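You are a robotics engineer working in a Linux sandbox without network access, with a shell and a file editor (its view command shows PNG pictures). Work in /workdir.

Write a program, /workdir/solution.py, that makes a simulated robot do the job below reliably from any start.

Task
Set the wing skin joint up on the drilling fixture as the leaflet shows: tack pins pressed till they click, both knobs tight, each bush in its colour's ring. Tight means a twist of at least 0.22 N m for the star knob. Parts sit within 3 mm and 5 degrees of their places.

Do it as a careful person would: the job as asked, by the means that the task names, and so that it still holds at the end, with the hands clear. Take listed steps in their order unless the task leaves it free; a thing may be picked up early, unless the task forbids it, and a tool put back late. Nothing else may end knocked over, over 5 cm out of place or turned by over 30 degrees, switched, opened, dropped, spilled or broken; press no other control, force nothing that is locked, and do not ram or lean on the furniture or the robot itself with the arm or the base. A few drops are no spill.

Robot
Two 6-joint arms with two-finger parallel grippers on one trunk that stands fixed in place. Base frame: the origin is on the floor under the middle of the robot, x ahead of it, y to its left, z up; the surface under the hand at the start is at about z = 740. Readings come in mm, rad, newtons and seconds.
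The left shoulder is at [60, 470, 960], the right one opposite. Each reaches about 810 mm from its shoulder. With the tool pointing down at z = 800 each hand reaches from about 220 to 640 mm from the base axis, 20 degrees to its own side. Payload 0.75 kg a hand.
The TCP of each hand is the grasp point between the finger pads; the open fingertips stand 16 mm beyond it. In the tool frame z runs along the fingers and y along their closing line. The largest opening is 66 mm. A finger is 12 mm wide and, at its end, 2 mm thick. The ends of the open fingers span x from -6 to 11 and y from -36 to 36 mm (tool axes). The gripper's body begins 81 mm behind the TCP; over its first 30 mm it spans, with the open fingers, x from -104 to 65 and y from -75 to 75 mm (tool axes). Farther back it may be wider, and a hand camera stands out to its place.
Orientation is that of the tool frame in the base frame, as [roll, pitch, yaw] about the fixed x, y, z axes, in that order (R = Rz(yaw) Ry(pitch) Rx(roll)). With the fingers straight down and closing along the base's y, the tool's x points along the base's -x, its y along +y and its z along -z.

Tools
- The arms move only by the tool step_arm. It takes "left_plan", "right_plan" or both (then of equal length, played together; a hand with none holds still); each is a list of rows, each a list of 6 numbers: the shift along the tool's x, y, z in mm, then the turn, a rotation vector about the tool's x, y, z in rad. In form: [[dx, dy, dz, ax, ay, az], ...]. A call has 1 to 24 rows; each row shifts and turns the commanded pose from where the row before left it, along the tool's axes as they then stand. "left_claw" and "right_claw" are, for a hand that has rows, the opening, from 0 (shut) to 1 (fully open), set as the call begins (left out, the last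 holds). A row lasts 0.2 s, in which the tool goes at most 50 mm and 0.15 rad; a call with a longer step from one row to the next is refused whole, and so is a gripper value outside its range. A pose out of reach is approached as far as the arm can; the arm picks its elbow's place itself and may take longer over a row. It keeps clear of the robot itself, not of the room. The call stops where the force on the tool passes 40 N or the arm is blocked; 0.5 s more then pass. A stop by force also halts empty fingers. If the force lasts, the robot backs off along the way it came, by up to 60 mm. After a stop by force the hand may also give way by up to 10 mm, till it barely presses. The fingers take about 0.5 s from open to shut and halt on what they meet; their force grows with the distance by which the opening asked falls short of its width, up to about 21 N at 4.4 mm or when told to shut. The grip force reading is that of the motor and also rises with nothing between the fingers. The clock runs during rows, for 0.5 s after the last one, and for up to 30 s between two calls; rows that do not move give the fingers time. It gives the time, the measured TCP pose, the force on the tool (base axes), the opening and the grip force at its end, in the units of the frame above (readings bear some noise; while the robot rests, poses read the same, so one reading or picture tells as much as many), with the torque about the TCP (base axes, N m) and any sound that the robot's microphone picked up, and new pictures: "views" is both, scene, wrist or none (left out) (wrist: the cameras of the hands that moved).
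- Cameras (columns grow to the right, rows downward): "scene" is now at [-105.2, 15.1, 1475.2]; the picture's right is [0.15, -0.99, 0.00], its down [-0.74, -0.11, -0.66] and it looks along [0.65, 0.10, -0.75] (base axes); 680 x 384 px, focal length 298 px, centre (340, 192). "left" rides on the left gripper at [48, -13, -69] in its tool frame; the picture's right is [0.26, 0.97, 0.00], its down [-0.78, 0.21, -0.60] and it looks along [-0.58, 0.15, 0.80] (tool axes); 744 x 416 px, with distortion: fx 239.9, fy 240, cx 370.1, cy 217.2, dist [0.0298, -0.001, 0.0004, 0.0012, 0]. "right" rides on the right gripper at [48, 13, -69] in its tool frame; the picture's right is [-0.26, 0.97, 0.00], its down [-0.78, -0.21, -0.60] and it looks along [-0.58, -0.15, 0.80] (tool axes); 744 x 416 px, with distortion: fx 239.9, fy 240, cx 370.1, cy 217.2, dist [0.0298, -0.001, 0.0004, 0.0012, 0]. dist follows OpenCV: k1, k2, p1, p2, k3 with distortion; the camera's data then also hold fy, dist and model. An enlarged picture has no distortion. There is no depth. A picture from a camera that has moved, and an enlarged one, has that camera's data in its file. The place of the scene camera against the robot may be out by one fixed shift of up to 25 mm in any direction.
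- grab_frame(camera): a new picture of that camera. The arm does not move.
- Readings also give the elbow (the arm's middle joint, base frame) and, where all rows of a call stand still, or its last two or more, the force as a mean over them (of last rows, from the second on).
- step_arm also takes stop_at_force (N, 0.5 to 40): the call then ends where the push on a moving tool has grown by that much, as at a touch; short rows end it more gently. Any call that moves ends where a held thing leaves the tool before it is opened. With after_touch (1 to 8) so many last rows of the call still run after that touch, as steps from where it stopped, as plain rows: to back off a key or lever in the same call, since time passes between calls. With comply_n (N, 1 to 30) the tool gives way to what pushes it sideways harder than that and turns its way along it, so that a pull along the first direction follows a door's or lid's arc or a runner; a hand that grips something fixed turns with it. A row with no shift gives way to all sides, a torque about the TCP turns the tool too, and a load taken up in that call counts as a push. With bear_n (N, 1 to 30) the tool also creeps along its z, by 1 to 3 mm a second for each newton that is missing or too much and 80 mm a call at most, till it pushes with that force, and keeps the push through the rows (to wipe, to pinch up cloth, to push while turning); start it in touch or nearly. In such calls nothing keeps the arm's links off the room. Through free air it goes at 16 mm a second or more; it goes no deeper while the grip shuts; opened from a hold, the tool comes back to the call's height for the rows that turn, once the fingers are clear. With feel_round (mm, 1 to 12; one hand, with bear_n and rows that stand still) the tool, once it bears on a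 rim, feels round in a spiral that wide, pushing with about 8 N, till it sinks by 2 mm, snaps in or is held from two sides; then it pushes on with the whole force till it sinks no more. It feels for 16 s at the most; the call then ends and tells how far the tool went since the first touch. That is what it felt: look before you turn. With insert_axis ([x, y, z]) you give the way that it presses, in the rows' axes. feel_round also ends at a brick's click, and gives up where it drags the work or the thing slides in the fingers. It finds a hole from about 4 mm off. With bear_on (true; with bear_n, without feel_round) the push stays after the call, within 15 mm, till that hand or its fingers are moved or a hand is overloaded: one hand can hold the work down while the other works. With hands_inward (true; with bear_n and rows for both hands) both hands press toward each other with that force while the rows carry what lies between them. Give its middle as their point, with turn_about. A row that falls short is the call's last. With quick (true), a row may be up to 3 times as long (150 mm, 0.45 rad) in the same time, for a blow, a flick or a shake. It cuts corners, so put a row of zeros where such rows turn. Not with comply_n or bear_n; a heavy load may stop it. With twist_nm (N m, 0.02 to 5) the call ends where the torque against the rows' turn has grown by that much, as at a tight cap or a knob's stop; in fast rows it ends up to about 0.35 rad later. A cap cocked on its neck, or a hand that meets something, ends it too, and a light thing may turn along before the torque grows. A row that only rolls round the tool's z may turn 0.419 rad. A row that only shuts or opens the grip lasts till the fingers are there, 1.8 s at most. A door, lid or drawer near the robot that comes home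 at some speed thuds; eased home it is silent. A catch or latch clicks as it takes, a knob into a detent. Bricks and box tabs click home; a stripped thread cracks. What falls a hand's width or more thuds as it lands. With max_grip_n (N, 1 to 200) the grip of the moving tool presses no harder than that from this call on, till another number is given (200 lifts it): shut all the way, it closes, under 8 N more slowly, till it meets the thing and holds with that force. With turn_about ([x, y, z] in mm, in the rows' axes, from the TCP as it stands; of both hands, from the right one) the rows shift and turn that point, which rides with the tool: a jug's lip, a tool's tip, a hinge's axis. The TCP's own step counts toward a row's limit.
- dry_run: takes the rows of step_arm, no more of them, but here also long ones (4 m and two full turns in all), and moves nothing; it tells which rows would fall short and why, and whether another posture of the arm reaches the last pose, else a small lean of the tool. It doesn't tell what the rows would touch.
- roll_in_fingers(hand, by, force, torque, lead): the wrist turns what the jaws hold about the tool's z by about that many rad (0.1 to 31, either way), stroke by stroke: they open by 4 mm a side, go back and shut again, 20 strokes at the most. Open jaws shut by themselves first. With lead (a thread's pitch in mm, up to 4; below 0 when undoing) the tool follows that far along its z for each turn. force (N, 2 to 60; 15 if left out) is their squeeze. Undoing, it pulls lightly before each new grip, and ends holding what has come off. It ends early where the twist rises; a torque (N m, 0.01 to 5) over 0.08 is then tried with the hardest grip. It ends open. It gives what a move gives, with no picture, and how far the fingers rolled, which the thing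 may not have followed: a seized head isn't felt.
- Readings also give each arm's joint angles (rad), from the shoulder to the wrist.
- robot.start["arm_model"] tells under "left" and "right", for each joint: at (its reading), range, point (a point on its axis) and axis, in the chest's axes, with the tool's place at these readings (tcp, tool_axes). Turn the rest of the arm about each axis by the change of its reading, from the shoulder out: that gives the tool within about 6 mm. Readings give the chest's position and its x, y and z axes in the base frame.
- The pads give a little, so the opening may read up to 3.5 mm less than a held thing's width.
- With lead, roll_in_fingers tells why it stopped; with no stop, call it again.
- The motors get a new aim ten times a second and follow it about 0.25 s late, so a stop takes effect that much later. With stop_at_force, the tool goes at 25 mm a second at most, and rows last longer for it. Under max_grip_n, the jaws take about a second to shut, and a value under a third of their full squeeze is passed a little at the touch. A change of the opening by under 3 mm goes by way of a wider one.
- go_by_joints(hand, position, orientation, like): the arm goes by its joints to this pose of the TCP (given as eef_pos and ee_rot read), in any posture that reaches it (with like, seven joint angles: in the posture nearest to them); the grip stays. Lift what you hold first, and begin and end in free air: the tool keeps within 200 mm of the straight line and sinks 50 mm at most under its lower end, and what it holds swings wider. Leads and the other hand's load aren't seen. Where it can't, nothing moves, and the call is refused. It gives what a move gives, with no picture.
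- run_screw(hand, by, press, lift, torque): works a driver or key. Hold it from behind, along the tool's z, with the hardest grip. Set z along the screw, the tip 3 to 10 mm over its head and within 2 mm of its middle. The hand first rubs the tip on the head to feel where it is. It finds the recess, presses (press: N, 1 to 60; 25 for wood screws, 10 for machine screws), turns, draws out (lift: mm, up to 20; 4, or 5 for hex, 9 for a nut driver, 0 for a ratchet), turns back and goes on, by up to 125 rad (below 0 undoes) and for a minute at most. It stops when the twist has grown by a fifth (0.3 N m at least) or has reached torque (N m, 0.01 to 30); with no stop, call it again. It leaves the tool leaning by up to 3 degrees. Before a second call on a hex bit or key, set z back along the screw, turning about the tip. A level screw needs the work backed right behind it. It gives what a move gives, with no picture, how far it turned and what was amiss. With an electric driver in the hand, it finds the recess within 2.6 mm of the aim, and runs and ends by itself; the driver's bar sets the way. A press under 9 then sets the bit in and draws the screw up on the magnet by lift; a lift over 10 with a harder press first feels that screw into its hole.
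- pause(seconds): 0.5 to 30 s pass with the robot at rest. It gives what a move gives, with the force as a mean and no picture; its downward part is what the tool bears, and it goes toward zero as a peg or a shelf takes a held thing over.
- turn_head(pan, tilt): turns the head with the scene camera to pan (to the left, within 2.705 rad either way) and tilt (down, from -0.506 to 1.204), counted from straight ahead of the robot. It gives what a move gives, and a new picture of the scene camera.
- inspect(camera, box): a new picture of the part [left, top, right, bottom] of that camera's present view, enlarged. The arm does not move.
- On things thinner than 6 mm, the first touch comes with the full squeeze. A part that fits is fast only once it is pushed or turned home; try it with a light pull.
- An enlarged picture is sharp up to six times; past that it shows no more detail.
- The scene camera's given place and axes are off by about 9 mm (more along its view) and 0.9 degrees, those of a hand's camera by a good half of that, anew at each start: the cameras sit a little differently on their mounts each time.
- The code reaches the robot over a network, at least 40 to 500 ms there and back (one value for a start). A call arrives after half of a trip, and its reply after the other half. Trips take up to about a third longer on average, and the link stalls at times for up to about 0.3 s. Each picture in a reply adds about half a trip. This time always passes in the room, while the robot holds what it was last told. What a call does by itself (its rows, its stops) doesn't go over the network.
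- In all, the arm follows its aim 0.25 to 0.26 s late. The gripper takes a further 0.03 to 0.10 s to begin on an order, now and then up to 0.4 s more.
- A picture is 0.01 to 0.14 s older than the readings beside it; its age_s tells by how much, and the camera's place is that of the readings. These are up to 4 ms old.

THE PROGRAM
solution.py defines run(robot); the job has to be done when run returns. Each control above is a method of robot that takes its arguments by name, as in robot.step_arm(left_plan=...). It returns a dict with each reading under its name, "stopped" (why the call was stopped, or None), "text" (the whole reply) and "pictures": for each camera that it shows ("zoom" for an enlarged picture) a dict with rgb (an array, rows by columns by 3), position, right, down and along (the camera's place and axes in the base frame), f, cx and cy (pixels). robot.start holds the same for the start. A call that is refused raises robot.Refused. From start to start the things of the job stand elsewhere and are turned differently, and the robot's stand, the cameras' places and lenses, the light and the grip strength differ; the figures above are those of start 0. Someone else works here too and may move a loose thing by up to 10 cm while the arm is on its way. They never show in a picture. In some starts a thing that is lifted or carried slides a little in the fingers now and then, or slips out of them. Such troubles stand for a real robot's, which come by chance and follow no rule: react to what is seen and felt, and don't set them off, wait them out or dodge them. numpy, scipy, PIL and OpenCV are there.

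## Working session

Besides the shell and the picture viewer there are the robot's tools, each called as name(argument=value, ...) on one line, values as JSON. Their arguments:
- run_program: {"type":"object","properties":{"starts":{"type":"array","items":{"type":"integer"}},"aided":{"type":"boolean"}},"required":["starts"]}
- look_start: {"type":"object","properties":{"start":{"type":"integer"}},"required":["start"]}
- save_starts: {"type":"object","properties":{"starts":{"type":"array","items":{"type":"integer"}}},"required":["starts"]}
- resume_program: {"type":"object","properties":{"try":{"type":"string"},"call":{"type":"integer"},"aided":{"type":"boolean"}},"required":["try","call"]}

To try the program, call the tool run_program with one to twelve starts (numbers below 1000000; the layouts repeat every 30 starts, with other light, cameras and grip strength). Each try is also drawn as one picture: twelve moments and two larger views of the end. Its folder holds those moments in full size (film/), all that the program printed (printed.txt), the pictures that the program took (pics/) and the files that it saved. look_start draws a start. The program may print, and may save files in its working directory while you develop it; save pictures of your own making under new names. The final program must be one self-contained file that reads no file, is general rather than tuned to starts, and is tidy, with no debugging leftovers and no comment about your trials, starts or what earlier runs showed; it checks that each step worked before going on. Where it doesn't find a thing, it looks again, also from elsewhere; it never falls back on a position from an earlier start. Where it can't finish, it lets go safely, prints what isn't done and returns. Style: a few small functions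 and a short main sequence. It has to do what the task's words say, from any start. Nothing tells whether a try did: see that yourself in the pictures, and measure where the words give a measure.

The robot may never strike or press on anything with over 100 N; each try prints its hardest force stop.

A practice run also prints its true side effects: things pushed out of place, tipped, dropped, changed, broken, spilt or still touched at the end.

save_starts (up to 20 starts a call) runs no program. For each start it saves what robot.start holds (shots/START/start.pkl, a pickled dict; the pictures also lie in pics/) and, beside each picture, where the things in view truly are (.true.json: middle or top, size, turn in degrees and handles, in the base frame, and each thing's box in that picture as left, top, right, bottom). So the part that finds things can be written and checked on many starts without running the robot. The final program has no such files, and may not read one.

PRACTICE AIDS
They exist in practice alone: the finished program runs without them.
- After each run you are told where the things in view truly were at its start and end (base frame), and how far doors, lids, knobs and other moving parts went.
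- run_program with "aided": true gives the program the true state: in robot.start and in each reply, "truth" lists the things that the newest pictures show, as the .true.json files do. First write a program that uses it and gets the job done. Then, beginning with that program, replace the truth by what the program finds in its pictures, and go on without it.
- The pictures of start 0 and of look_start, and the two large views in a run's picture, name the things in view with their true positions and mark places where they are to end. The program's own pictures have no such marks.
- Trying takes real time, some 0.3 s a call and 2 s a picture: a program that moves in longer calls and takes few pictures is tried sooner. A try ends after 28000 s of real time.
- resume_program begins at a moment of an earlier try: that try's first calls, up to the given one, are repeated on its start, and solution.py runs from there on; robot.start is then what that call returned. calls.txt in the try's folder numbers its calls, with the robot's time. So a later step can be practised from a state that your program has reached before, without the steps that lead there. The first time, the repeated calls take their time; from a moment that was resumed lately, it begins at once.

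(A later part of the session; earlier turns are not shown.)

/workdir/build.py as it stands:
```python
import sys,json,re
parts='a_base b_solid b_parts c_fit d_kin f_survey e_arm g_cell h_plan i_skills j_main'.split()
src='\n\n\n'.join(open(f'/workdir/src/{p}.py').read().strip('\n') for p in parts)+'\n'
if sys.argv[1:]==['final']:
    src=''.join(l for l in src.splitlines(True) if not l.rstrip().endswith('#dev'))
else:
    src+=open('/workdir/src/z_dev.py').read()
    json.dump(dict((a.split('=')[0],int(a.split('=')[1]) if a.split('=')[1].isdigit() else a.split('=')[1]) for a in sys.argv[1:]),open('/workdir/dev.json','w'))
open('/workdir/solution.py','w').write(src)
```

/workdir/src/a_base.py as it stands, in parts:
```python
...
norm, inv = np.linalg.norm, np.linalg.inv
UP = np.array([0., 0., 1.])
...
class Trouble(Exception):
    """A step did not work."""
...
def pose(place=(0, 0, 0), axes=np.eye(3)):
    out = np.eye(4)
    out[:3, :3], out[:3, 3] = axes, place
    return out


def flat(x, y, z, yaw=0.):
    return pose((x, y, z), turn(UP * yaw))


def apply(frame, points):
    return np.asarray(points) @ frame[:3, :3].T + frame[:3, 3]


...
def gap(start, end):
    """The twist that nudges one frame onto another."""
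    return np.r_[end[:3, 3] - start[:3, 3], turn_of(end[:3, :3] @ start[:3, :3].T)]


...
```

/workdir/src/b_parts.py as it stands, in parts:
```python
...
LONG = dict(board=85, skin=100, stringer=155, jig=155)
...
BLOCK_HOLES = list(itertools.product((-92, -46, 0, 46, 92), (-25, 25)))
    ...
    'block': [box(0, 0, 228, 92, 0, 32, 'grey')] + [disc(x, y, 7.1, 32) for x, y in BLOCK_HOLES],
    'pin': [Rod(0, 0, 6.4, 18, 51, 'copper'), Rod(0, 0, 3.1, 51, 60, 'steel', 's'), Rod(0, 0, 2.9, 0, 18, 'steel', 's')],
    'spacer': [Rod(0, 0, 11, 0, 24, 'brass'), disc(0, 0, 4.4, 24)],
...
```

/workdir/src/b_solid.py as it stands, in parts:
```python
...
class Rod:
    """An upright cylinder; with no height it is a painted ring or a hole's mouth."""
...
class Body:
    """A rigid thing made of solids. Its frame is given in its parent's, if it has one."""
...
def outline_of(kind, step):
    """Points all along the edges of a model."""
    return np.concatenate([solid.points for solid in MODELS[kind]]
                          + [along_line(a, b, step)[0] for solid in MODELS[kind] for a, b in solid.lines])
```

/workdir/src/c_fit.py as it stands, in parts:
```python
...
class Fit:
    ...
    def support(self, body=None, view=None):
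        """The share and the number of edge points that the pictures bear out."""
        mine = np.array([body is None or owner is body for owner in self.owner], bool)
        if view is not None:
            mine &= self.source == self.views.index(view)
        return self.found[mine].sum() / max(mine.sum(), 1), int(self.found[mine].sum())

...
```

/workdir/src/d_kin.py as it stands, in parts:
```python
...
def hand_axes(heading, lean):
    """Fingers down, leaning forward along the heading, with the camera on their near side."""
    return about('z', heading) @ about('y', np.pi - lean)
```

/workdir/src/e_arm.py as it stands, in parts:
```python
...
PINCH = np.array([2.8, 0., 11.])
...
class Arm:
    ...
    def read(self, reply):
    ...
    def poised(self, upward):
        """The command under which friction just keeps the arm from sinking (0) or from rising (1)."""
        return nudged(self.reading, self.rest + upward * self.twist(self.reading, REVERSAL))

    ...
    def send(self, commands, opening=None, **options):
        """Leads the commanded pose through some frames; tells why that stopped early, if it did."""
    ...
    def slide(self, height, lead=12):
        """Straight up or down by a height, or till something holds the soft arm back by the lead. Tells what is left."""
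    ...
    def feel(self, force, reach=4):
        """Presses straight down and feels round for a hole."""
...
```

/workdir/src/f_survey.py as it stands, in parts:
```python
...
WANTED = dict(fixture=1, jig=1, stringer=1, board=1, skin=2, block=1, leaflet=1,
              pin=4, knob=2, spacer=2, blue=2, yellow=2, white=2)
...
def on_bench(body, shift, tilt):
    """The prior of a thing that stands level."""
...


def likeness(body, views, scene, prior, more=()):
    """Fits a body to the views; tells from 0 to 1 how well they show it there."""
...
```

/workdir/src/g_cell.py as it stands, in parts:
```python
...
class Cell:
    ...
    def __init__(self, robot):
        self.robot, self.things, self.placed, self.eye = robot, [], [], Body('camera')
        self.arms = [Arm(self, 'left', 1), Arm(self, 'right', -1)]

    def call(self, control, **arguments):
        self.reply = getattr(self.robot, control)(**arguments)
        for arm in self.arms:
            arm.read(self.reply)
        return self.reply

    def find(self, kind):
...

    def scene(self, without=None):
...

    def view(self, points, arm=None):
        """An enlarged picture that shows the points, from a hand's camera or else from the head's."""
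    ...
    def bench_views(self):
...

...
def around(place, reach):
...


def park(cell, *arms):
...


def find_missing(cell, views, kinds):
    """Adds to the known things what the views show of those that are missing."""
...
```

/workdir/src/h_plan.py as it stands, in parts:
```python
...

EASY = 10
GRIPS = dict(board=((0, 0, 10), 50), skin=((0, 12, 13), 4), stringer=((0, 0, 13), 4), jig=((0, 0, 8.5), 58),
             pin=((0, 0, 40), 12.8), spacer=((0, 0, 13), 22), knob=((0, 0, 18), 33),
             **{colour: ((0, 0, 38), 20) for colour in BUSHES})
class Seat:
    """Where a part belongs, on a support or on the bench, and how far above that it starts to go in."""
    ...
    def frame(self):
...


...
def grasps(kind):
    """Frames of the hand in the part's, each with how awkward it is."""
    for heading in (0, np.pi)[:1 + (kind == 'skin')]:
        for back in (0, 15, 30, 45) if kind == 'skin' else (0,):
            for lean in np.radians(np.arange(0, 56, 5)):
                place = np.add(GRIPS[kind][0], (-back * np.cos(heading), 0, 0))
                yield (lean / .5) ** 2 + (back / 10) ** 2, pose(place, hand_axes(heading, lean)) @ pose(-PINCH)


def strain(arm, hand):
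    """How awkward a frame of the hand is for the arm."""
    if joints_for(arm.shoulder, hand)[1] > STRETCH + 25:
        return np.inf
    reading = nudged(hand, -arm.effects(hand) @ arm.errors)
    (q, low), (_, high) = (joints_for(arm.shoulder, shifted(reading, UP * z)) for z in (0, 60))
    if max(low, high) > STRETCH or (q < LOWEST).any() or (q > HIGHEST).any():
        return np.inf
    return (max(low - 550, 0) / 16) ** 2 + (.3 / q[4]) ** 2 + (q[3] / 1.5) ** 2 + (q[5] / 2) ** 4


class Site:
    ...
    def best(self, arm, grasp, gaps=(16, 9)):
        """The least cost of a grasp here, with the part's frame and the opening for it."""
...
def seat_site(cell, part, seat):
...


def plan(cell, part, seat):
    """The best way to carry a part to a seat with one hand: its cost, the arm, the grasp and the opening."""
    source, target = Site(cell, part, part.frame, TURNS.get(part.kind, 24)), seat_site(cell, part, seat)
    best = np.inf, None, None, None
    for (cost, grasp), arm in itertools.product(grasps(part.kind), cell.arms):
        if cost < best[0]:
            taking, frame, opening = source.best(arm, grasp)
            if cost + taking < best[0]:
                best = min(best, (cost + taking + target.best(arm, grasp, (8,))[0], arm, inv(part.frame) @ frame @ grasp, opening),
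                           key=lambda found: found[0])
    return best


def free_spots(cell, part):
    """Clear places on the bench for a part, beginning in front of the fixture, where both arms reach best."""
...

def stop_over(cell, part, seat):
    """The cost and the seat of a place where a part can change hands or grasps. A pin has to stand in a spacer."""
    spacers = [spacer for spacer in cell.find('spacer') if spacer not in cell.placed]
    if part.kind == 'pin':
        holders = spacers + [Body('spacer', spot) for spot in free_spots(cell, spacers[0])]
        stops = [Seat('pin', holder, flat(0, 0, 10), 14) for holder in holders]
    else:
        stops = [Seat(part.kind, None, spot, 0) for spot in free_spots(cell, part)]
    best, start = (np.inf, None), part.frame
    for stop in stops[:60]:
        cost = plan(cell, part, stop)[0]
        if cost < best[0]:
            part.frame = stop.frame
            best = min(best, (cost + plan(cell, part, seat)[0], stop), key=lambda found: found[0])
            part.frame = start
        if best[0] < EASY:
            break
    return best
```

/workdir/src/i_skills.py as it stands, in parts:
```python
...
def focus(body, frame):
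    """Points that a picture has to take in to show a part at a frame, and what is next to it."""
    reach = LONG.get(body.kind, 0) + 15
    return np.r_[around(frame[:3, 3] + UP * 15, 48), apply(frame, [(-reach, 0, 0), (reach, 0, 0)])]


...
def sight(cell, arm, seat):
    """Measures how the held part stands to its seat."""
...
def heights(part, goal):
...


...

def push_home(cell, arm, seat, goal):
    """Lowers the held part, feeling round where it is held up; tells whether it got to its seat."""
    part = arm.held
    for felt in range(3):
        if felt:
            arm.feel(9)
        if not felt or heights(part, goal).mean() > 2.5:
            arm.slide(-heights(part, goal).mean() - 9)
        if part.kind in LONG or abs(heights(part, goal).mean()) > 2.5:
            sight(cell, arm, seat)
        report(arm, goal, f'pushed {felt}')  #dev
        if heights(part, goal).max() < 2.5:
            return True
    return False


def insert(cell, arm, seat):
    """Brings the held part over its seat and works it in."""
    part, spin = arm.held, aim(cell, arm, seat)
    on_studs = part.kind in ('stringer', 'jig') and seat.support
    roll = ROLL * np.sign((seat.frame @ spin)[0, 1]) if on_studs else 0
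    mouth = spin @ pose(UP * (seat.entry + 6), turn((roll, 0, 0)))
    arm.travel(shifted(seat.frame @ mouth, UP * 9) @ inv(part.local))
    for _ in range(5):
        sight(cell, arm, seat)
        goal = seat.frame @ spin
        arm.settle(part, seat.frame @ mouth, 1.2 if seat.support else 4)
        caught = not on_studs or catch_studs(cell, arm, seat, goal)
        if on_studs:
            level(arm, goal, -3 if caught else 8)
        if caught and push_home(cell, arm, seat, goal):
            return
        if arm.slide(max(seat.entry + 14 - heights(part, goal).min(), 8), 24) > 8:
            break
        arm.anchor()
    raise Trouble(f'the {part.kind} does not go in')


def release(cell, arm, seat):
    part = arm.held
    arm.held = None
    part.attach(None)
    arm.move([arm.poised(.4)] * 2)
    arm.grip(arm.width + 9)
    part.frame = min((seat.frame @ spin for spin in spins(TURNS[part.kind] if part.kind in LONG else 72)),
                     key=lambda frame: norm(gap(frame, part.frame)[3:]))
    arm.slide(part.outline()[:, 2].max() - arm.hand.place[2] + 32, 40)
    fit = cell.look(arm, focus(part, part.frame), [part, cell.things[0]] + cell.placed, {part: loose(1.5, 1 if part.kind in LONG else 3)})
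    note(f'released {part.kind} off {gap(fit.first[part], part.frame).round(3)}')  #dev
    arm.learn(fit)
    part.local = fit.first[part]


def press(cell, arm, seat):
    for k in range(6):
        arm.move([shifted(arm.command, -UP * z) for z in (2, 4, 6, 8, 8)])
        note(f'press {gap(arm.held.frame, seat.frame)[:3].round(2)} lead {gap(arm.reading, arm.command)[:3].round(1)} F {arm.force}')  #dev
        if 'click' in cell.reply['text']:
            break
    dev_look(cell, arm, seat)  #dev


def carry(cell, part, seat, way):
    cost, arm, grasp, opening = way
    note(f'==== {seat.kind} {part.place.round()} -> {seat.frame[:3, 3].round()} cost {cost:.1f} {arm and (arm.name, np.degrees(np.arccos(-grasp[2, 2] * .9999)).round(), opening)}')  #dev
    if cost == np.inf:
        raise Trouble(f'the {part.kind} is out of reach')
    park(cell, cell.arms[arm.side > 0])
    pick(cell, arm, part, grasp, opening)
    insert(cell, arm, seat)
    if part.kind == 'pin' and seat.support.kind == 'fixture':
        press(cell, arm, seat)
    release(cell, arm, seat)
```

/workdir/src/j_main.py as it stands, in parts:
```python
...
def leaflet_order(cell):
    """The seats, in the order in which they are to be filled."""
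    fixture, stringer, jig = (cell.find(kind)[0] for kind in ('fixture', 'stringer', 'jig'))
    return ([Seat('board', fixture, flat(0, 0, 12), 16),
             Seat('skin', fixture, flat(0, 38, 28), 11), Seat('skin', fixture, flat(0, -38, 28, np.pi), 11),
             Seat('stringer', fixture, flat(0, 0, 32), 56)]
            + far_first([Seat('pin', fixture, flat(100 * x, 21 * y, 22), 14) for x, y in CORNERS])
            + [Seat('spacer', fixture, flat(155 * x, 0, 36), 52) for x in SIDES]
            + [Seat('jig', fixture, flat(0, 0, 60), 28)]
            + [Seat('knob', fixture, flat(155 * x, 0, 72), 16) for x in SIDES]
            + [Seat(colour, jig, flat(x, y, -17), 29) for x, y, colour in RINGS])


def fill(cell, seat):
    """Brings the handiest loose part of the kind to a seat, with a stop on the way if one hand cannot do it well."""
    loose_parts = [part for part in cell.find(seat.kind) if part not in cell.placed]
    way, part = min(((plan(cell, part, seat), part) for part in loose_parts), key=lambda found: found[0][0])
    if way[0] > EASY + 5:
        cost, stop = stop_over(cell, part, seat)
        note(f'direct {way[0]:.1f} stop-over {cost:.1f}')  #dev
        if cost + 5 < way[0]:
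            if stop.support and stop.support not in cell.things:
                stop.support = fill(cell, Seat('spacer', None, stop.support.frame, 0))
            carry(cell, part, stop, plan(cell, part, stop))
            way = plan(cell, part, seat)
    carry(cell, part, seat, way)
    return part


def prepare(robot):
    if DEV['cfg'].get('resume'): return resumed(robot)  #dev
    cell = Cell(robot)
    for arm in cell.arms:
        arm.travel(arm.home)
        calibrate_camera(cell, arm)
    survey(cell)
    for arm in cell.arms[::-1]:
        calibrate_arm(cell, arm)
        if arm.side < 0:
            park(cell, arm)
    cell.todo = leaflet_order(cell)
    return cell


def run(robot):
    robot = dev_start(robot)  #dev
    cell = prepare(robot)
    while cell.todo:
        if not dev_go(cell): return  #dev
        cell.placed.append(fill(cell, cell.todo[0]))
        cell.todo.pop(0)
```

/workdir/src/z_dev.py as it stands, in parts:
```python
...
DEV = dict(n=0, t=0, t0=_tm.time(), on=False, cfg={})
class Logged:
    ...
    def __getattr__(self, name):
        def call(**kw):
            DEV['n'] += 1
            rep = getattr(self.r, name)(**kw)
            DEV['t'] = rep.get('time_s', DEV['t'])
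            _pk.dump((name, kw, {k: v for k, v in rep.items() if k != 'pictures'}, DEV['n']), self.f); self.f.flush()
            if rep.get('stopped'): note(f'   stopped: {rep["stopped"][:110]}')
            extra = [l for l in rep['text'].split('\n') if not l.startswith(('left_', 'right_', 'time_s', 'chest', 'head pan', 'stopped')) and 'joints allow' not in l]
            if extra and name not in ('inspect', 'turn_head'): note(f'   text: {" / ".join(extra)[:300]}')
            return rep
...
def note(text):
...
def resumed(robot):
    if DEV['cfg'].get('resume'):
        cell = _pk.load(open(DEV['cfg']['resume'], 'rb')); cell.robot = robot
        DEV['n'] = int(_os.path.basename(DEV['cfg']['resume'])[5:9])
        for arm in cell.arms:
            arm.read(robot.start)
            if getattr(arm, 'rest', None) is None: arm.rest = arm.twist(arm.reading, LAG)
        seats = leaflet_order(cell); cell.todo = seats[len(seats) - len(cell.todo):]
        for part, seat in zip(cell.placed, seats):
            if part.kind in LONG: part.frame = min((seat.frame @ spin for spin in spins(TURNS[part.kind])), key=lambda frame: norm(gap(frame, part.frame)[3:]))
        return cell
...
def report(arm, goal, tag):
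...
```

View /workdir/tmp/a.png

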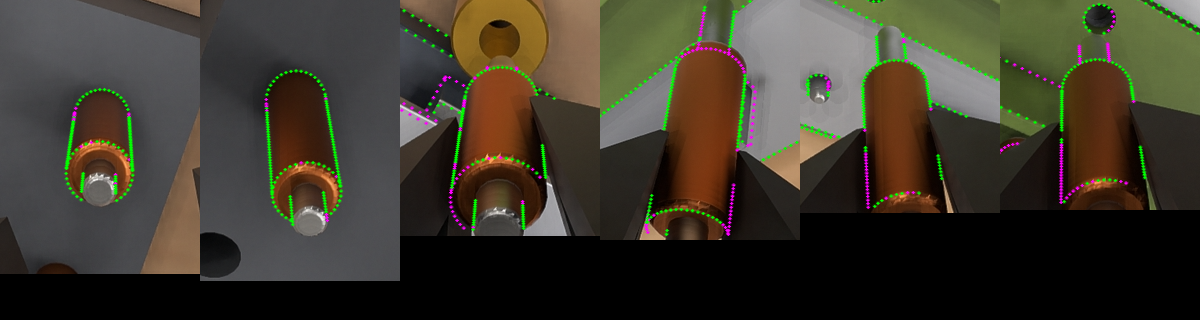

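```bash
cd /workdir && python - <<'E'
p='/workdir/src/b_parts.py'; s=open(p).read()
s=s.replace("[Rod(0, 0, 6.4, 18, 51, 'copper'), Rod(0, 0, 3.1, 51, 60, 'steel', 's'), Rod(0, 0, 2.9, 0, 18, 'steel', 's')]","[Rod(0, 0, 6.35, 17.7, 51, 'copper'), Rod(0, 0, 3.1, 51, 59.5, 'steel', 'st'), Rod(0, 0, 2.8, 1, 18, 'steel', 'sb')]")
open(p,'w').write(s)
p='/workdir/src/g_cell.py'; s=open(p).read()
s=s.replace("self.robot, self.things, self.placed, self.eye = robot, [], [], Body('camera')","self.robot, self.things, self.placed, self.eye, self.heard = robot, [], [], Body('camera'), ''")
s=s.replace("""        for arm in self.arms:
            arm.read(self.reply)
        return self.reply""","""        self.heard += str(self.reply.get('heard', ''))
        for arm in self.arms:
            arm.read(self.reply)
        return self.reply""")
open(p,'w').write(s)
p='/workdir/src/z_dev.py'; s=open(p).read()
s=s.replace("cell.robot = robot\n","cell.robot = robot; cell.heard = ''\n")
open(p,'w').write(s)
p='/workdir/src/j_main.py'; s=open(p).read()
s=s.replace("21 * y, 22), 14)","21 * y, 18), 18)").replace("if way[0] > EASY + 5:","if way[0] > EASY:")
open(p,'w').write(s)
p='/workdir/src/h_plan.py'; s=open(p).read()
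s=s.replace("flat(0, 0, 10), 14)","flat(0, 0, 6), 18)").replace("EASY = 10","EASY = 8")
s=s.replace("return (max(low - 550, 0) / 16) ** 2 + (.3 / q[4]) ** 2","return (max(low - 550, 0) / 16) ** 2 + (max(q[1] - 1.05, 0) / .05) ** 2 + (.3 / q[4]) ** 2")
s=s.replace("""                yield (lean / .5) ** 2 + (back / 10) ** 2, pose(place, hand_axes(heading, lean)) @ pose(-PINCH)""",
"""                pinch = PINCH * (kind != 'knob', 1, 1)
                yield (lean / .5) ** 2 + (back / 10) ** 2, pose(place, hand_axes(heading, lean)) @ pose(-pinch)""")
s=s.replace("""    for (cost, grasp), arm in itertools.product(grasps(part.kind), cell.arms):
""","""    for (cost, grasp), arm in itertools.product(grasps(part.kind), cell.arms):
        cost *= 40 if part.kind == 'knob' and seat.support else 1
""")
open(p,'w').write(s)
p='/workdir/src/i_skills.py'; s=open(p).read()
s=s.replace("""    reach = LONG.get(body.kind, 0) + 15
    return np.r_[around(frame[:3, 3] + UP * 15, 48), apply(frame, [(-reach, 0, 0), (reach, 0, 0)])]""",
"""    reach, top = LONG.get(body.kind, 0) + 15, outline_of(body.kind, 12)[:, 2].max() + 18
    return np.r_[around(frame[:3, 3] + UP * 15, 48), apply(frame, [(-reach, 0, 0), (reach, 0, 0), (0, 0, top)])]""")
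a=s.index("def push_home("); b=s.index("def insert(")
s=s[:a]+'''def push_home(cell, arm, seat, goal):
    """Lowers the held part, feeling round where it is held up; tells whether it got to its seat."""
    part, cell.heard = arm.held, ''
    clicks = part.kind == 'pin' and seat.support.kind == 'fixture'
    stop = seat.entry if part.kind == 'knob' else 0
    for force in (0, 9, 11, 14):
        if force:
            arm.feel(force, 4 if heights(part, goal).mean() > seat.entry - 6 else 2)
        if not force or heights(part, goal).mean() > stop + 7:
            arm.slide(stop - heights(part, goal).mean() - 9)
        if 'snap' in cell.heard:
            return True
        if part.kind in LONG or abs(heights(part, goal).mean()) > 3:
            sight(cell, arm, seat)
        report(arm, goal, f'pushed {force}')  #dev
        if heights(part, goal).max() < 3 and not clicks or stop and force:
            return True
    return False


'''+s[b:]
a=s.index("def press("); b=s.index("def carry(")
s=s[:a]+s[b:]
s=s.replace("""    if part.kind == 'pin' and seat.support.kind == 'fixture':
        press(cell, arm, seat)
""","")
open(p,'w').write(s)
E
python build.py resume=/workdir/runs/023_start3/state0154_15.pkl left=8 && python -c "import solution"
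```

```text
(no output)
```

resume_program(try="023_start3", call=154)

```text
start 3: the program crashed; ended at 586 s after 63 calls; force stops 1, the hardest at 40 N; side effects: dj splice is still touched; dj tack0 is still touched; picture: runs/024_start3/film.png
truly, at the start (base frame, mm): backing board middle [316.0, 325.0, 748.0], turned -87.0 degrees; skin panel middle [525.0, 303.0, 752.0], turned 154.0 degrees; skin panel middle [595.0, 546.0, 752.0], turned 1.0 degrees; primed splice stringer middle [312.0, 43.0, 752.0], turned -85.0 degrees; drill jig bar middle [466.0, -216.0, 746.0], turned 0.0 degrees; blue slip bush middle [575.0, -476.0, 761.0], turned -38.0 degrees; blue slip bush middle [369.0, -277.0, 761.0], turned -102.0 degrees; yellow slip bush middle [685.0, -168.0, 761.0], turned -92.0 degrees; yellow slip bush middle [708.0, -374.0, 761.0], turned 111.0 degrees; white slip bush middle [284.0, -359.0, 761.0], turned 116.0 degrees; white slip bush middle [590.0, -156.0, 761.0], turned 28.0 degrees; brass spacer middle [403.0, -69.0, 752.0], turned -118.0 degrees; brass spacer middle [282.0, -277.0, 752.0], turned 67.0 degrees; copper tack pin middle [423.0, -320.0, 784.0], turned -90.0 degrees; copper tack pin middle [423.0, -370.0, 784.0], turned -90.0 degrees; copper tack pin middle [469.0, -320.0, 784.0], turned -90.0 degrees
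truly, at the end (base frame, mm): backing board middle [499.0, 40.0, 760.0], turned -90.0 degrees; skin panel middle [461.0, 40.0, 780.0], turned 90.0 degrees; skin panel middle [538.0, 40.0, 780.0], turned -90.0 degrees; primed splice stringer middle [501.0, 41.0, 802.0], turned -90.0 degrees; drill jig bar middle [466.0, -216.0, 746.0], turned 0.0 degrees; blue slip bush middle [575.0, -476.0, 761.0], turned -38.0 degrees; blue slip bush middle [369.0, -277.0, 761.0], turned -102.0 degrees; yellow slip bush middle [685.0, -168.0, 761.0], turned -92.0 degrees; yellow slip bush middle [708.0, -374.0, 761.0], turned 111.0 degrees; white slip bush middle [284.0, -359.0, 761.0], turned 116.0 degrees; white slip bush middle [590.0, -156.0, 761.0], turned 28.0 degrees; brass spacer middle [404.0, -71.0, 752.0], turned -108.0 degrees; brass spacer middle [282.0, -277.0, 752.0], turned 67.0 degrees; copper tack pin middle [529.0, 136.0, 792.0], turned -16.0 degrees; copper tack pin middle [423.0, -370.0, 784.0], turned -90.0 degrees; copper tack pin middle [469.0, -320.0, 784.0], turned -90.0 degrees
Traceback (most recent call last):
  File "solution.py", line 1304, in run
    cell.placed.append(fill(cell, cell.todo[0]))
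                       ~~~~^^^^^^^^^^^^^^^^^^^^
  File "solution.py", line 1280, in fill
    carry(cell, part, seat, way)
    ~~~~~^^^^^^^^^^^^^^^^^^^^^^^
  File "solution.py", line 1245, in carry
    insert(cell, arm, seat)
    ~~~~~~^^^^^^^^^^^^^^^^^
  File "solution.py", line 1215, in insert
    if caught and push_home(cell, arm, seat, goal):
                  ~~~~~~~~~^^^^^^^^^^^^^^^^^^^^^^^
  File "solution.py", line 1194, in push_home
    sight(cell, arm, seat)
    ~~~~~^^^^^^^^^^^^^^^^^
  File "solution.py", line 1138, in sight
    raise Trouble(f'the {part.kind} is not seen in the fingers')
sol.Trouble: the pin is not seen in the fingers
```

```bash
cd /workdir && cat > tmp/o.sh <<'E'
#!/bin/bash
# usage: o.sh run [extra-regex] : short log
grep -E "====|@|text:|released|pick w|Trouble|!!|direct|stopped: .*(limit|left the|blocked)${2:+|$2}" /workdir/runs/$1/out.txt | sed -E 's/np.float64//; s/ +/ /g; s/text: the (left|right) tool went since the first touch/went/' | cut -c1-130; tail -2 /workdir/runs/$1/printed.txt | cut -c1-200
E
chmod +x tmp/o.sh; tmp/o.sh 024_start3
```

```text
 154 0 52 direct inf stop-over 1.5
 154 0 52 ==== pin [ 415. -318. 754.] -> [395. -67. 746.] cost 0.2 ('right', (1.0), 28.8)
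 155 414 53 text: stops so far: 1, the hardest at 40 N
 156 420 56 text: stops so far: 1, the hardest at 40 N
 157 423 57 text: stops so far: 1, the hardest at 40 N
 158 428 60 text: stops so far: 1, the hardest at 40 N
 159 430 61 text: stops so far: 1, the hardest at 40 N
 161 435 64 text: stops so far: 1, the hardest at 40 N
 162 436 65 text: stops so far: 1, the hardest at 40 N
 163 438 66 text: stops so far: 1, the hardest at 40 N
 164 440 66 text: stops so far: 1, the hardest at 40 N
 165 442 68 text: stops so far: 1, the hardest at 40 N
 165 442 68 pick width 11.6 miss [ 0.835 0.711 -0.558 -0.002 0.002 -0.003]
 166 444 69 text: stops so far: 1, the hardest at 40 N
 167 446 70 text: stops so far: 1, the hardest at 40 N
 168 452 74 text: stops so far: 1, the hardest at 40 N
 169 453 75 text: stops so far: 1, the hardest at 40 N
 172 458 80 text: stops so far: 1, the hardest at 40 N
 173 462 83 text: stops so far: 1, the hardest at 40 N
 174 464 84 text: stops so far: 1, the hardest at 40 N
 175 466 85 text: stops so far: 1, the hardest at 40 N
 176 468 87 text: stops so far: 1, the hardest at 40 N
 177 470 88 text: stops so far: 1, the hardest at 40 N
 177 470 88 @ pushed 0 s 3.7 l [0.7 0.7] z [-1.8 -1.8] roll 0.01 -0.02 F [-2.2 -0.1 12.9]
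 178 471 89 text: stops so far: 1, the hardest at 40 N
 179 473 91 text: stops so far: 1, the hardest at 40 N
 180 475 92 text: stops so far: 1, the hardest at 40 N
 181 475 93 released pin off [ 1.694 -0.033 -0.478 0.002 -0.013 -0. ]
 181 475 93 ==== pin [395. -67. 746.] -> [514. 142. 758.] cost 1.3 ('left', (25.0), 28.8)
 182 482 96 text: stops so far: 1, the hardest at 40 N
 183 485 98 text: stops so far: 1, the hardest at 40 N
 184 491 101 text: stops so far: 1, the hardest at 40 N
 185 496 103 text: stops so far: 1, the hardest at 40 N
 187 500 107 text: stops so far: 1, the hardest at 40 N
 188 502 109 text: stops so far: 1, the hardest at 40 N
 189 504 110 text: stops so far: 1, the hardest at 40 N
 190 506 111 text: stops so far: 1, the hardest at 40 N
 191 508 112 text: stops so far: 1, the hardest at 40 N
 192 510 113 text: stops so far: 1, the hardest at 40 N
 192 510 113 pick width 11.6 miss [ 0.605 -1.128 2.047 -0.011 -0.009 0.005]
 193 512 115 text: stops so far: 1, the hardest at 40 N
 194 514 116 text: stops so far: 1, the hardest at 40 N
 195 519 120 text: stops so far: 1, the hardest at 40 N
 196 521 121 text: stops so far: 1, the hardest at 40 N
 199 526 127 text: stops so far: 1, the hardest at 40 N
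 200 531 130 text: stops so far: 1, the hardest at 40 N
 201 535 133 text: stops so far: 1, the hardest at 40 N
 202 539 135 text: stops so far: 1, the hardest at 40 N
 203 543 138 text: stops so far: 1, the hardest at 40 N
 204 547 141 text: stops so far: 1, the hardest at 40 N
 205 551 144 text: stops so far: 1, the hardest at 40 N
 206 555 147 text: stops so far: 1, the hardest at 40 N
 207 557 148 text: stops so far: 1, the hardest at 40 N
 208 559 149 text: stops so far: 1, the hardest at 40 N
 209 561 151 text: stops so far: 1, the hardest at 40 N
 210 563 153 text: stops so far: 1, the hardest at 40 N
 211 565 154 text: stops so far: 1, the hardest at 40 N
 212 567 156 text: stops so far: 1, the hardest at 40 N
 212 567 156 @ pushed 0 s -4.5 l [-4.9 -4.9] z [-2.6 -2.6] roll -0.03 0.02 F [-0.4 -1.5 10.9]
 213 584 172 went: [-0.1, -0.5, -1.9] / stops so far: 1, the hardest at 40 N
    raise Trouble(f'the {part.kind} is not seen in the fingers')
sol.Trouble: the pin is not seen in the fingers
```

```bash
cd /workdir && sed -i "s/'head pan', 'stopped'))/'head pan', 'stopped', 'stops so far'))/" src/z_dev.py && python - <<'E'
p='/workdir/src/i_skills.py'; s=open(p).read()
s=s.replace("def release(cell, arm, seat):",'''def screw(cell, arm, seat):
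    for _ in range(5):
        reply = cell.call('roll_in_fingers', hand=arm.name, by=31, force=12, torque=.35, lead=1.25)
        arm.command, arm.lost = arm.poised(0), True
        note(f'@ rolled {gap(arm.held.frame, seat.frame)[:3].round(1)} w {arm.width} F {arm.force}')  #dev
        cv2.imwrite(f'dbg/k{DEV["n"]:04d}.jpg', np.hstack([cv2.resize(cell.view(around(seat.frame[:3, 3] + UP * 15, 40), a).rgb, (744, 417)) for a in (arm, None)])[..., ::-1])  #dev
        if reply['stopped'] and 'twist' in reply['stopped']:
            return


def release(cell, arm, seat):''')
s=s.replace("""    insert(cell, arm, seat)
    release""","""    insert(cell, arm, seat)
    if part.kind == 'knob' and seat.support:
        screw(cell, arm, seat)
    release""")
open(p,'w').write(s)

p='/workdir/src/j_main.py'; s=open(p).read()
a=s.index("def prepare(")
s=s[:a]+'''def empty_hand(cell, arm):
    """Sets down what a hand still holds, at a free place if it can."""
    part = arm.held
    if part and arm.width > GRIPS[part.kind][1] / 2 and arm.slide(70, 22) < 10:
        for stop in free_seats(cell, part):
            if seat_site(cell, part, stop).best(arm, inv(part.local), (8,))[0] < 3 * EASY:
                insert(cell, arm, stop)
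                release(cell, arm, stop)
                break


def recover(cell):
    """Gets both hands empty and away, then finds anew where the loose parts are."""
    for arm in cell.arms:
        try:
            empty_hand(cell, arm)
        except Trouble as trouble:
            note(f'!! {trouble}')  #dev
        if arm.held:
            cell.things.remove(arm.held)
            arm.held = None
        if norm(arm.hand.place - arm.home[:3, 3]) > 60:
            arm.send([arm.poised(.4)] * 4, arm.width + 10)
            arm.slide(60, 30)
    park(cell)
    views = cell.bench_views()
    for thing in cell.things[1:]:
        if thing not in cell.placed:
            frame = thing.frame
            score = likeness(thing, views, cell.scene(), on_bench(thing, 1.5, 1))
            note(f'check {thing.kind} {score:.2f} {gap(frame, thing.frame)[:3].round(1)}')  #dev
            if score < .3:
                cell.things.remove(thing)
    find_missing(cell, views, WANTED)


'''+s[a:]
s=s.replace("""        cell.placed.append(fill(cell, cell.todo[0]))
        cell.todo.pop(0)
""","""        try:
            cell.placed.append(fill(cell, cell.todo[0]))
            cell.todo.pop(0)
        except Trouble as trouble:
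            note(f'!! {trouble}')  #dev
            troubles += 1
            if troubles > 4:
                return
            recover(cell)
    park(cell)
""").replace("    cell = prepare(robot)\n","    cell, troubles = prepare(robot), 0\n")
s=s.replace("""    way, part = min(((plan""","""    if not loose_parts:
        raise Trouble(f'no {seat.kind} is to be seen')
    way, part = min(((plan""")
open(p,'w').write(s)
p='/workdir/src/h_plan.py'; s=open(p).read()
s=s.replace("def stop_over(",'''def free_seats(cell, part):
    """Places where a part can be left standing."""
    if part.kind != 'pin':
        return [Seat(part.kind, None, spot, 0) for spot in free_spots(cell, part)]
    holes = [Seat('pin', block, flat(x, y, 14), 18) for block in cell.find('block') for x, y in BLOCK_HOLES]
    return [hole for hole in holes if all(norm(pin.place - hole.frame[:3, 3]) > 20 for pin in cell.find('pin') if pin is not part)]


def stop_over(''')
s=s.replace("        stops = [Seat(part.kind, None, spot, 0) for spot in free_spots(cell, part)]\n    best","        stops = free_seats(cell, part)\n    best")
open(p,'w').write(s)
E
python build.py && python -c "import solution"
```

```text
(no output)
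```

run_program(starts=[1,3,4,5])

```text
start 1: the program ran to its end; ended at 2248 s after 838 calls; force stops 0; side effects: none; picture: runs/025_start1/film.png
truly, at the start (base frame, mm): backing board middle [328.0, 390.0, 748.0], turned -86.0 degrees; skin panel middle [564.0, 279.0, 752.0], turned 4.0 degrees; skin panel middle [508.0, 394.0, 752.0], turned -2.0 degrees; primed splice stringer middle [337.0, 45.0, 752.0], turned -79.0 degrees; drill jig bar middle [453.0, -220.0, 746.0], turned -1.0 degrees; blue slip bush middle [635.0, -478.0, 761.0], turned 38.0 degrees; blue slip bush middle [448.0, -430.0, 761.0], turned 12.0 degrees; yellow slip bush middle [659.0, -132.0, 761.0], turned 162.0 degrees; yellow slip bush middle [693.0, -401.0, 761.0], turned 135.0 degrees; white slip bush middle [340.0, -324.0, 761.0], turned -33.0 degrees; white slip bush middle [565.0, -151.0, 761.0], turned -128.0 degrees; brass spacer middle [298.0, -372.0, 752.0], turned 50.0 degrees; brass spacer middle [296.0, -459.0, 752.0], turned -121.0 degrees; copper tack pin middle [423.0, -320.0, 784.0], turned -90.0 degrees; copper tack pin middle [423.0, -370.0, 784.0], turned -90.0 degrees; copper tack pin middle [469.0, -320.0, 784.0], turned -90.0 degrees
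truly, at the end (base frame, mm): backing board middle [500.0, 40.0, 760.0], turned -90.0 degrees; skin panel middle [462.0, 40.0, 780.0], turned 90.0 degrees; skin panel middle [538.0, 40.0, 780.0], turned -90.0 degrees; primed splice stringer middle [500.0, 40.0, 784.0], turned -90.0 degrees; drill jig bar middle [500.0, 41.0, 806.0], turned 90.0 degrees; blue slip bush middle [484.0, 91.0, 805.0], turned 24.0 degrees; blue slip bush middle [515.0, -10.0, 805.0], turned 99.0 degrees; yellow slip bush middle [516.0, 91.0, 805.0], turned 126.0 degrees; yellow slip bush middle [484.0, -9.0, 805.0], turned 179.0 degrees; white slip bush middle [515.0, 41.0, 805.0], turned 35.0 degrees; white slip bush middle [484.0, 40.0, 805.0], turned -143.0 degrees; brass spacer middle [500.0, -115.0, 788.0], turned 95.0 degrees; copper tack pin middle [479.0, 140.0, 789.0], turned -17.0 degrees; copper tack pin middle [479.0, -60.0, 789.0], turned -48.0 degrees; copper tack pin middle [521.0, 140.0, 788.0], turned 28.0 degrees; copper tack pin middle [521.0, -60.0, 789.0], turned -32.0 degrees

start 3: the program ran to its end; ended at 1402 s after 563 calls; force stops 0; side effects: none; picture: runs/025_start3/film.png
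truly, at the start (base frame, mm): backing board middle [316.0, 325.0, 748.0], turned -87.0 degrees; skin panel middle [525.0, 303.0, 752.0], turned 154.0 degrees; skin panel middle [595.0, 546.0, 752.0], turned 1.0 degrees; primed splice stringer middle [312.0, 43.0, 752.0], turned -85.0 degrees; drill jig bar middle [466.0, -216.0, 746.0], turned 0.0 degrees; blue slip bush middle [575.0, -476.0, 761.0], turned -38.0 degrees; blue slip bush middle [369.0, -277.0, 761.0], turned -102.0 degrees; yellow slip bush middle [685.0, -168.0, 761.0], turned -92.0 degrees; yellow slip bush middle [708.0, -374.0, 761.0], turned 111.0 degrees; white slip bush middle [284.0, -359.0, 761.0], turned 116.0 degrees; white slip bush middle [590.0, -156.0, 761.0], turned 28.0 degrees; brass spacer middle [403.0, -69.0, 752.0], turned -118.0 degrees; brass spacer middle [282.0, -277.0, 752.0], turned 67.0 degrees; copper tack pin middle [423.0, -320.0, 784.0], turned -90.0 degrees; copper tack pin middle [423.0, -370.0, 784.0], turned -90.0 degrees; copper tack pin middle [469.0, -320.0, 784.0], turned -90.0 degrees
truly, at the end (base frame, mm): backing board middle [500.0, 39.0, 760.0], turned -90.0 degrees; skin panel middle [462.0, 40.0, 780.0], turned 90.0 degrees; skin panel middle [539.0, 40.0, 780.0], turned -90.0 degrees; primed splice stringer middle [501.0, 40.0, 784.0], turned -90.0 degrees; drill jig bar middle [499.0, 39.0, 806.0], turned 90.0 degrees; blue slip bush middle [575.0, -476.0, 761.0], turned -38.0 degrees; blue slip bush middle [369.0, -277.0, 761.0], turned -102.0 degrees; yellow slip bush middle [685.0, -168.0, 761.0], turned -92.0 degrees; yellow slip bush middle [708.0, -374.0, 761.0], turned 111.0 degrees; white slip bush middle [284.0, -359.0, 761.0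], turned 116.0 degrees; white slip bush middle [590.0, -156.0, 761.0], turned 28.0 degrees; brass spacer middle [500.0, -115.0, 788.0], turned -86.0 degrees; brass spacer middle [500.0, 196.0, 788.0], turned 107.0 degrees; copper tack pin middle [479.0, -60.0, 788.0], turned -116.0 degrees; copper tack pin middle [521.0, 140.0, 788.0], turned -18.0 degrees; copper tack pin middle [479.0, 140.0, 789.0], turned -9.0 degrees

start 4: the program ran to its end; ended at 1318 s after 541 calls; force stops 0; side effects: none; picture: runs/025_start4/film.png
truly, at the start (base frame, mm): backing board middle [352.0, 341.0, 748.0], turned -96.0 degrees; skin panel middle [581.0, 358.0, 752.0], turned 169.0 degrees; skin panel middle [483.0, 539.0, 752.0], turned -180.0 degrees; primed splice stringer middle [349.0, 30.0, 752.0], turned -102.0 degrees; drill jig bar middle [471.0, -199.0, 746.0], turned 1.0 degrees; blue slip bush middle [340.0, -285.0, 761.0], turned 124.0 degrees; blue slip bush middle [623.0, -25.0, 761.0], turned 1.0 degrees; yellow slip bush middle [297.0, -348.0, 761.0], turned -165.0 degrees; yellow slip bush middle [739.0, -287.0, 761.0], turned -172.0 degrees; white slip bush middle [386.0, -298.0, 761.0], turned 125.0 degrees; white slip bush middle [537.0, -475.0, 761.0], turned -58.0 degrees; brass spacer middle [393.0, -437.0, 752.0], turned -72.0 degrees; brass spacer middle [380.0, -358.0, 752.0], turned 36.0 degrees; copper tack pin middle [449.0, -323.0, 784.0], turned -90.0 degrees; copper tack pin middle [448.0, -373.0, 784.0], turned -90.0 degrees; copper tack pin middle [495.0, -324.0, 784.0], turned -90.0 degrees
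truly, at the end (base frame, mm): backing board middle [500.0, 39.0, 760.0], turned -90.0 degrees; skin panel middle [462.0, 40.0, 780.0], turned 90.0 degrees; skin panel middle [539.0, 40.0, 780.0], turned -90.0 degrees; primed splice stringer middle [501.0, 40.0, 784.0], turned -90.0 degrees; drill jig bar middle [491.0, 40.0, 817.0], turned 93.0 degrees; blue slip bush middle [340.0, -285.0, 761.0], turned 124.0 degrees; blue slip bush middle [623.0, -25.0, 761.0], turned 1.0 degrees; yellow slip bush middle [297.0, -348.0, 761.0], turned -165.0 degrees; yellow slip bush middle [739.0, -287.0, 761.0], turned -172.0 degrees; white slip bush middle [386.0, -298.0, 761.0], turned 125.0 degrees; white slip bush middle [537.0, -475.0, 761.0], turned -58.0 degrees; brass spacer middle [501.0, -115.0, 788.0], turned 49.0 degrees; copper tack pin middle [521.0, 140.0, 788.0], turned -18.0 degrees; copper tack pin middle [479.0, -60.0, 789.0], turned -49.0 degrees; copper tack pin middle [479.0, 140.0, 789.0], turned -18.0 degrees; copper tack pin middle [521.0, -60.0, 789.0], turned -26.0 degrees

start 5: the program ran to its end; ended at 748 s after 300 calls; force stops 0; side effects: dj tack1 is still touched; dj tack1 does not stay where it was left; picture: runs/025_start5/film.png
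truly, at the start (base frame, mm): backing board middle [377.0, 367.0, 748.0], turned -72.0 degrees; skin panel middle [573.0, 306.0, 752.0], turned 3.0 degrees; skin panel middle [587.0, 440.0, 752.0], turned -8.0 degrees; primed splice stringer middle [344.0, 64.0, 752.0], turned -81.0 degrees; drill jig bar middle [450.0, -197.0, 746.0], turned 5.0 degrees; blue slip bush middle [297.0, -421.0, 761.0], turned -35.0 degrees; blue slip bush middle [640.0, -124.0, 761.0], turned -56.0 degrees; yellow slip bush middle [534.0, -277.0, 761.0], turned 156.0 degrees; yellow slip bush middle [631.0, -278.0, 761.0], turned 80.0 degrees; white slip bush middle [675.0, -317.0, 761.0], turned -73.0 degrees; white slip bush middle [757.0, -346.0, 761.0], turned -14.0 degrees; brass spacer middle [429.0, -486.0, 752.0], turned 126.0 degrees; brass spacer middle [609.0, -456.0, 752.0], turned 4.0 degrees; copper tack pin middle [423.0, -320.0, 784.0], turned -90.0 degrees; copper tack pin middle [423.0, -370.0, 784.0], turned -90.0 degrees; copper tack pin middle [469.0, -320.0, 784.0], turned -90.0 degrees
truly, at the end (base frame, mm): backing board middle [500.0, 40.0, 760.0], turned -90.0 degrees; skin panel middle [462.0, 39.0, 780.0], turned 90.0 degrees; skin panel middle [539.0, 40.0, 780.0], turned -90.0 degrees; primed splice stringer middle [500.0, 40.0, 784.0], turned -90.0 degrees; drill jig bar middle [450.0, -197.0, 746.0], turned 5.0 degrees; blue slip bush middle [297.0, -421.0, 761.0], turned -35.0 degrees; blue slip bush middle [640.0, -124.0, 761.0], turned -56.0 degrees; yellow slip bush middle [631.0, -278.0, 761.0], turned 80.0 degrees; white slip bush middle [675.0, -317.0, 761.0], turned -73.0 degrees; white slip bush middle [757.0, -346.0, 761.0], turned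 -14.0 degrees; brass spacer middle [338.0, -5.0, 752.0], turned 107.0 degrees; copper tack pin middle [423.0, -319.0, 784.0], turned -100.0 degrees; copper tack pin middle [341.0, -7.0, 808.0], turned -62.0 degrees; copper tack pin middle [508.0, -266.0, 747.0], turned -48.0 degrees; star knob middle [458.0, 591.0, 753.0], turned 63.0 degrees; bush block middle [515.0, -345.0, 756.0], turned -90.0 degrees
```

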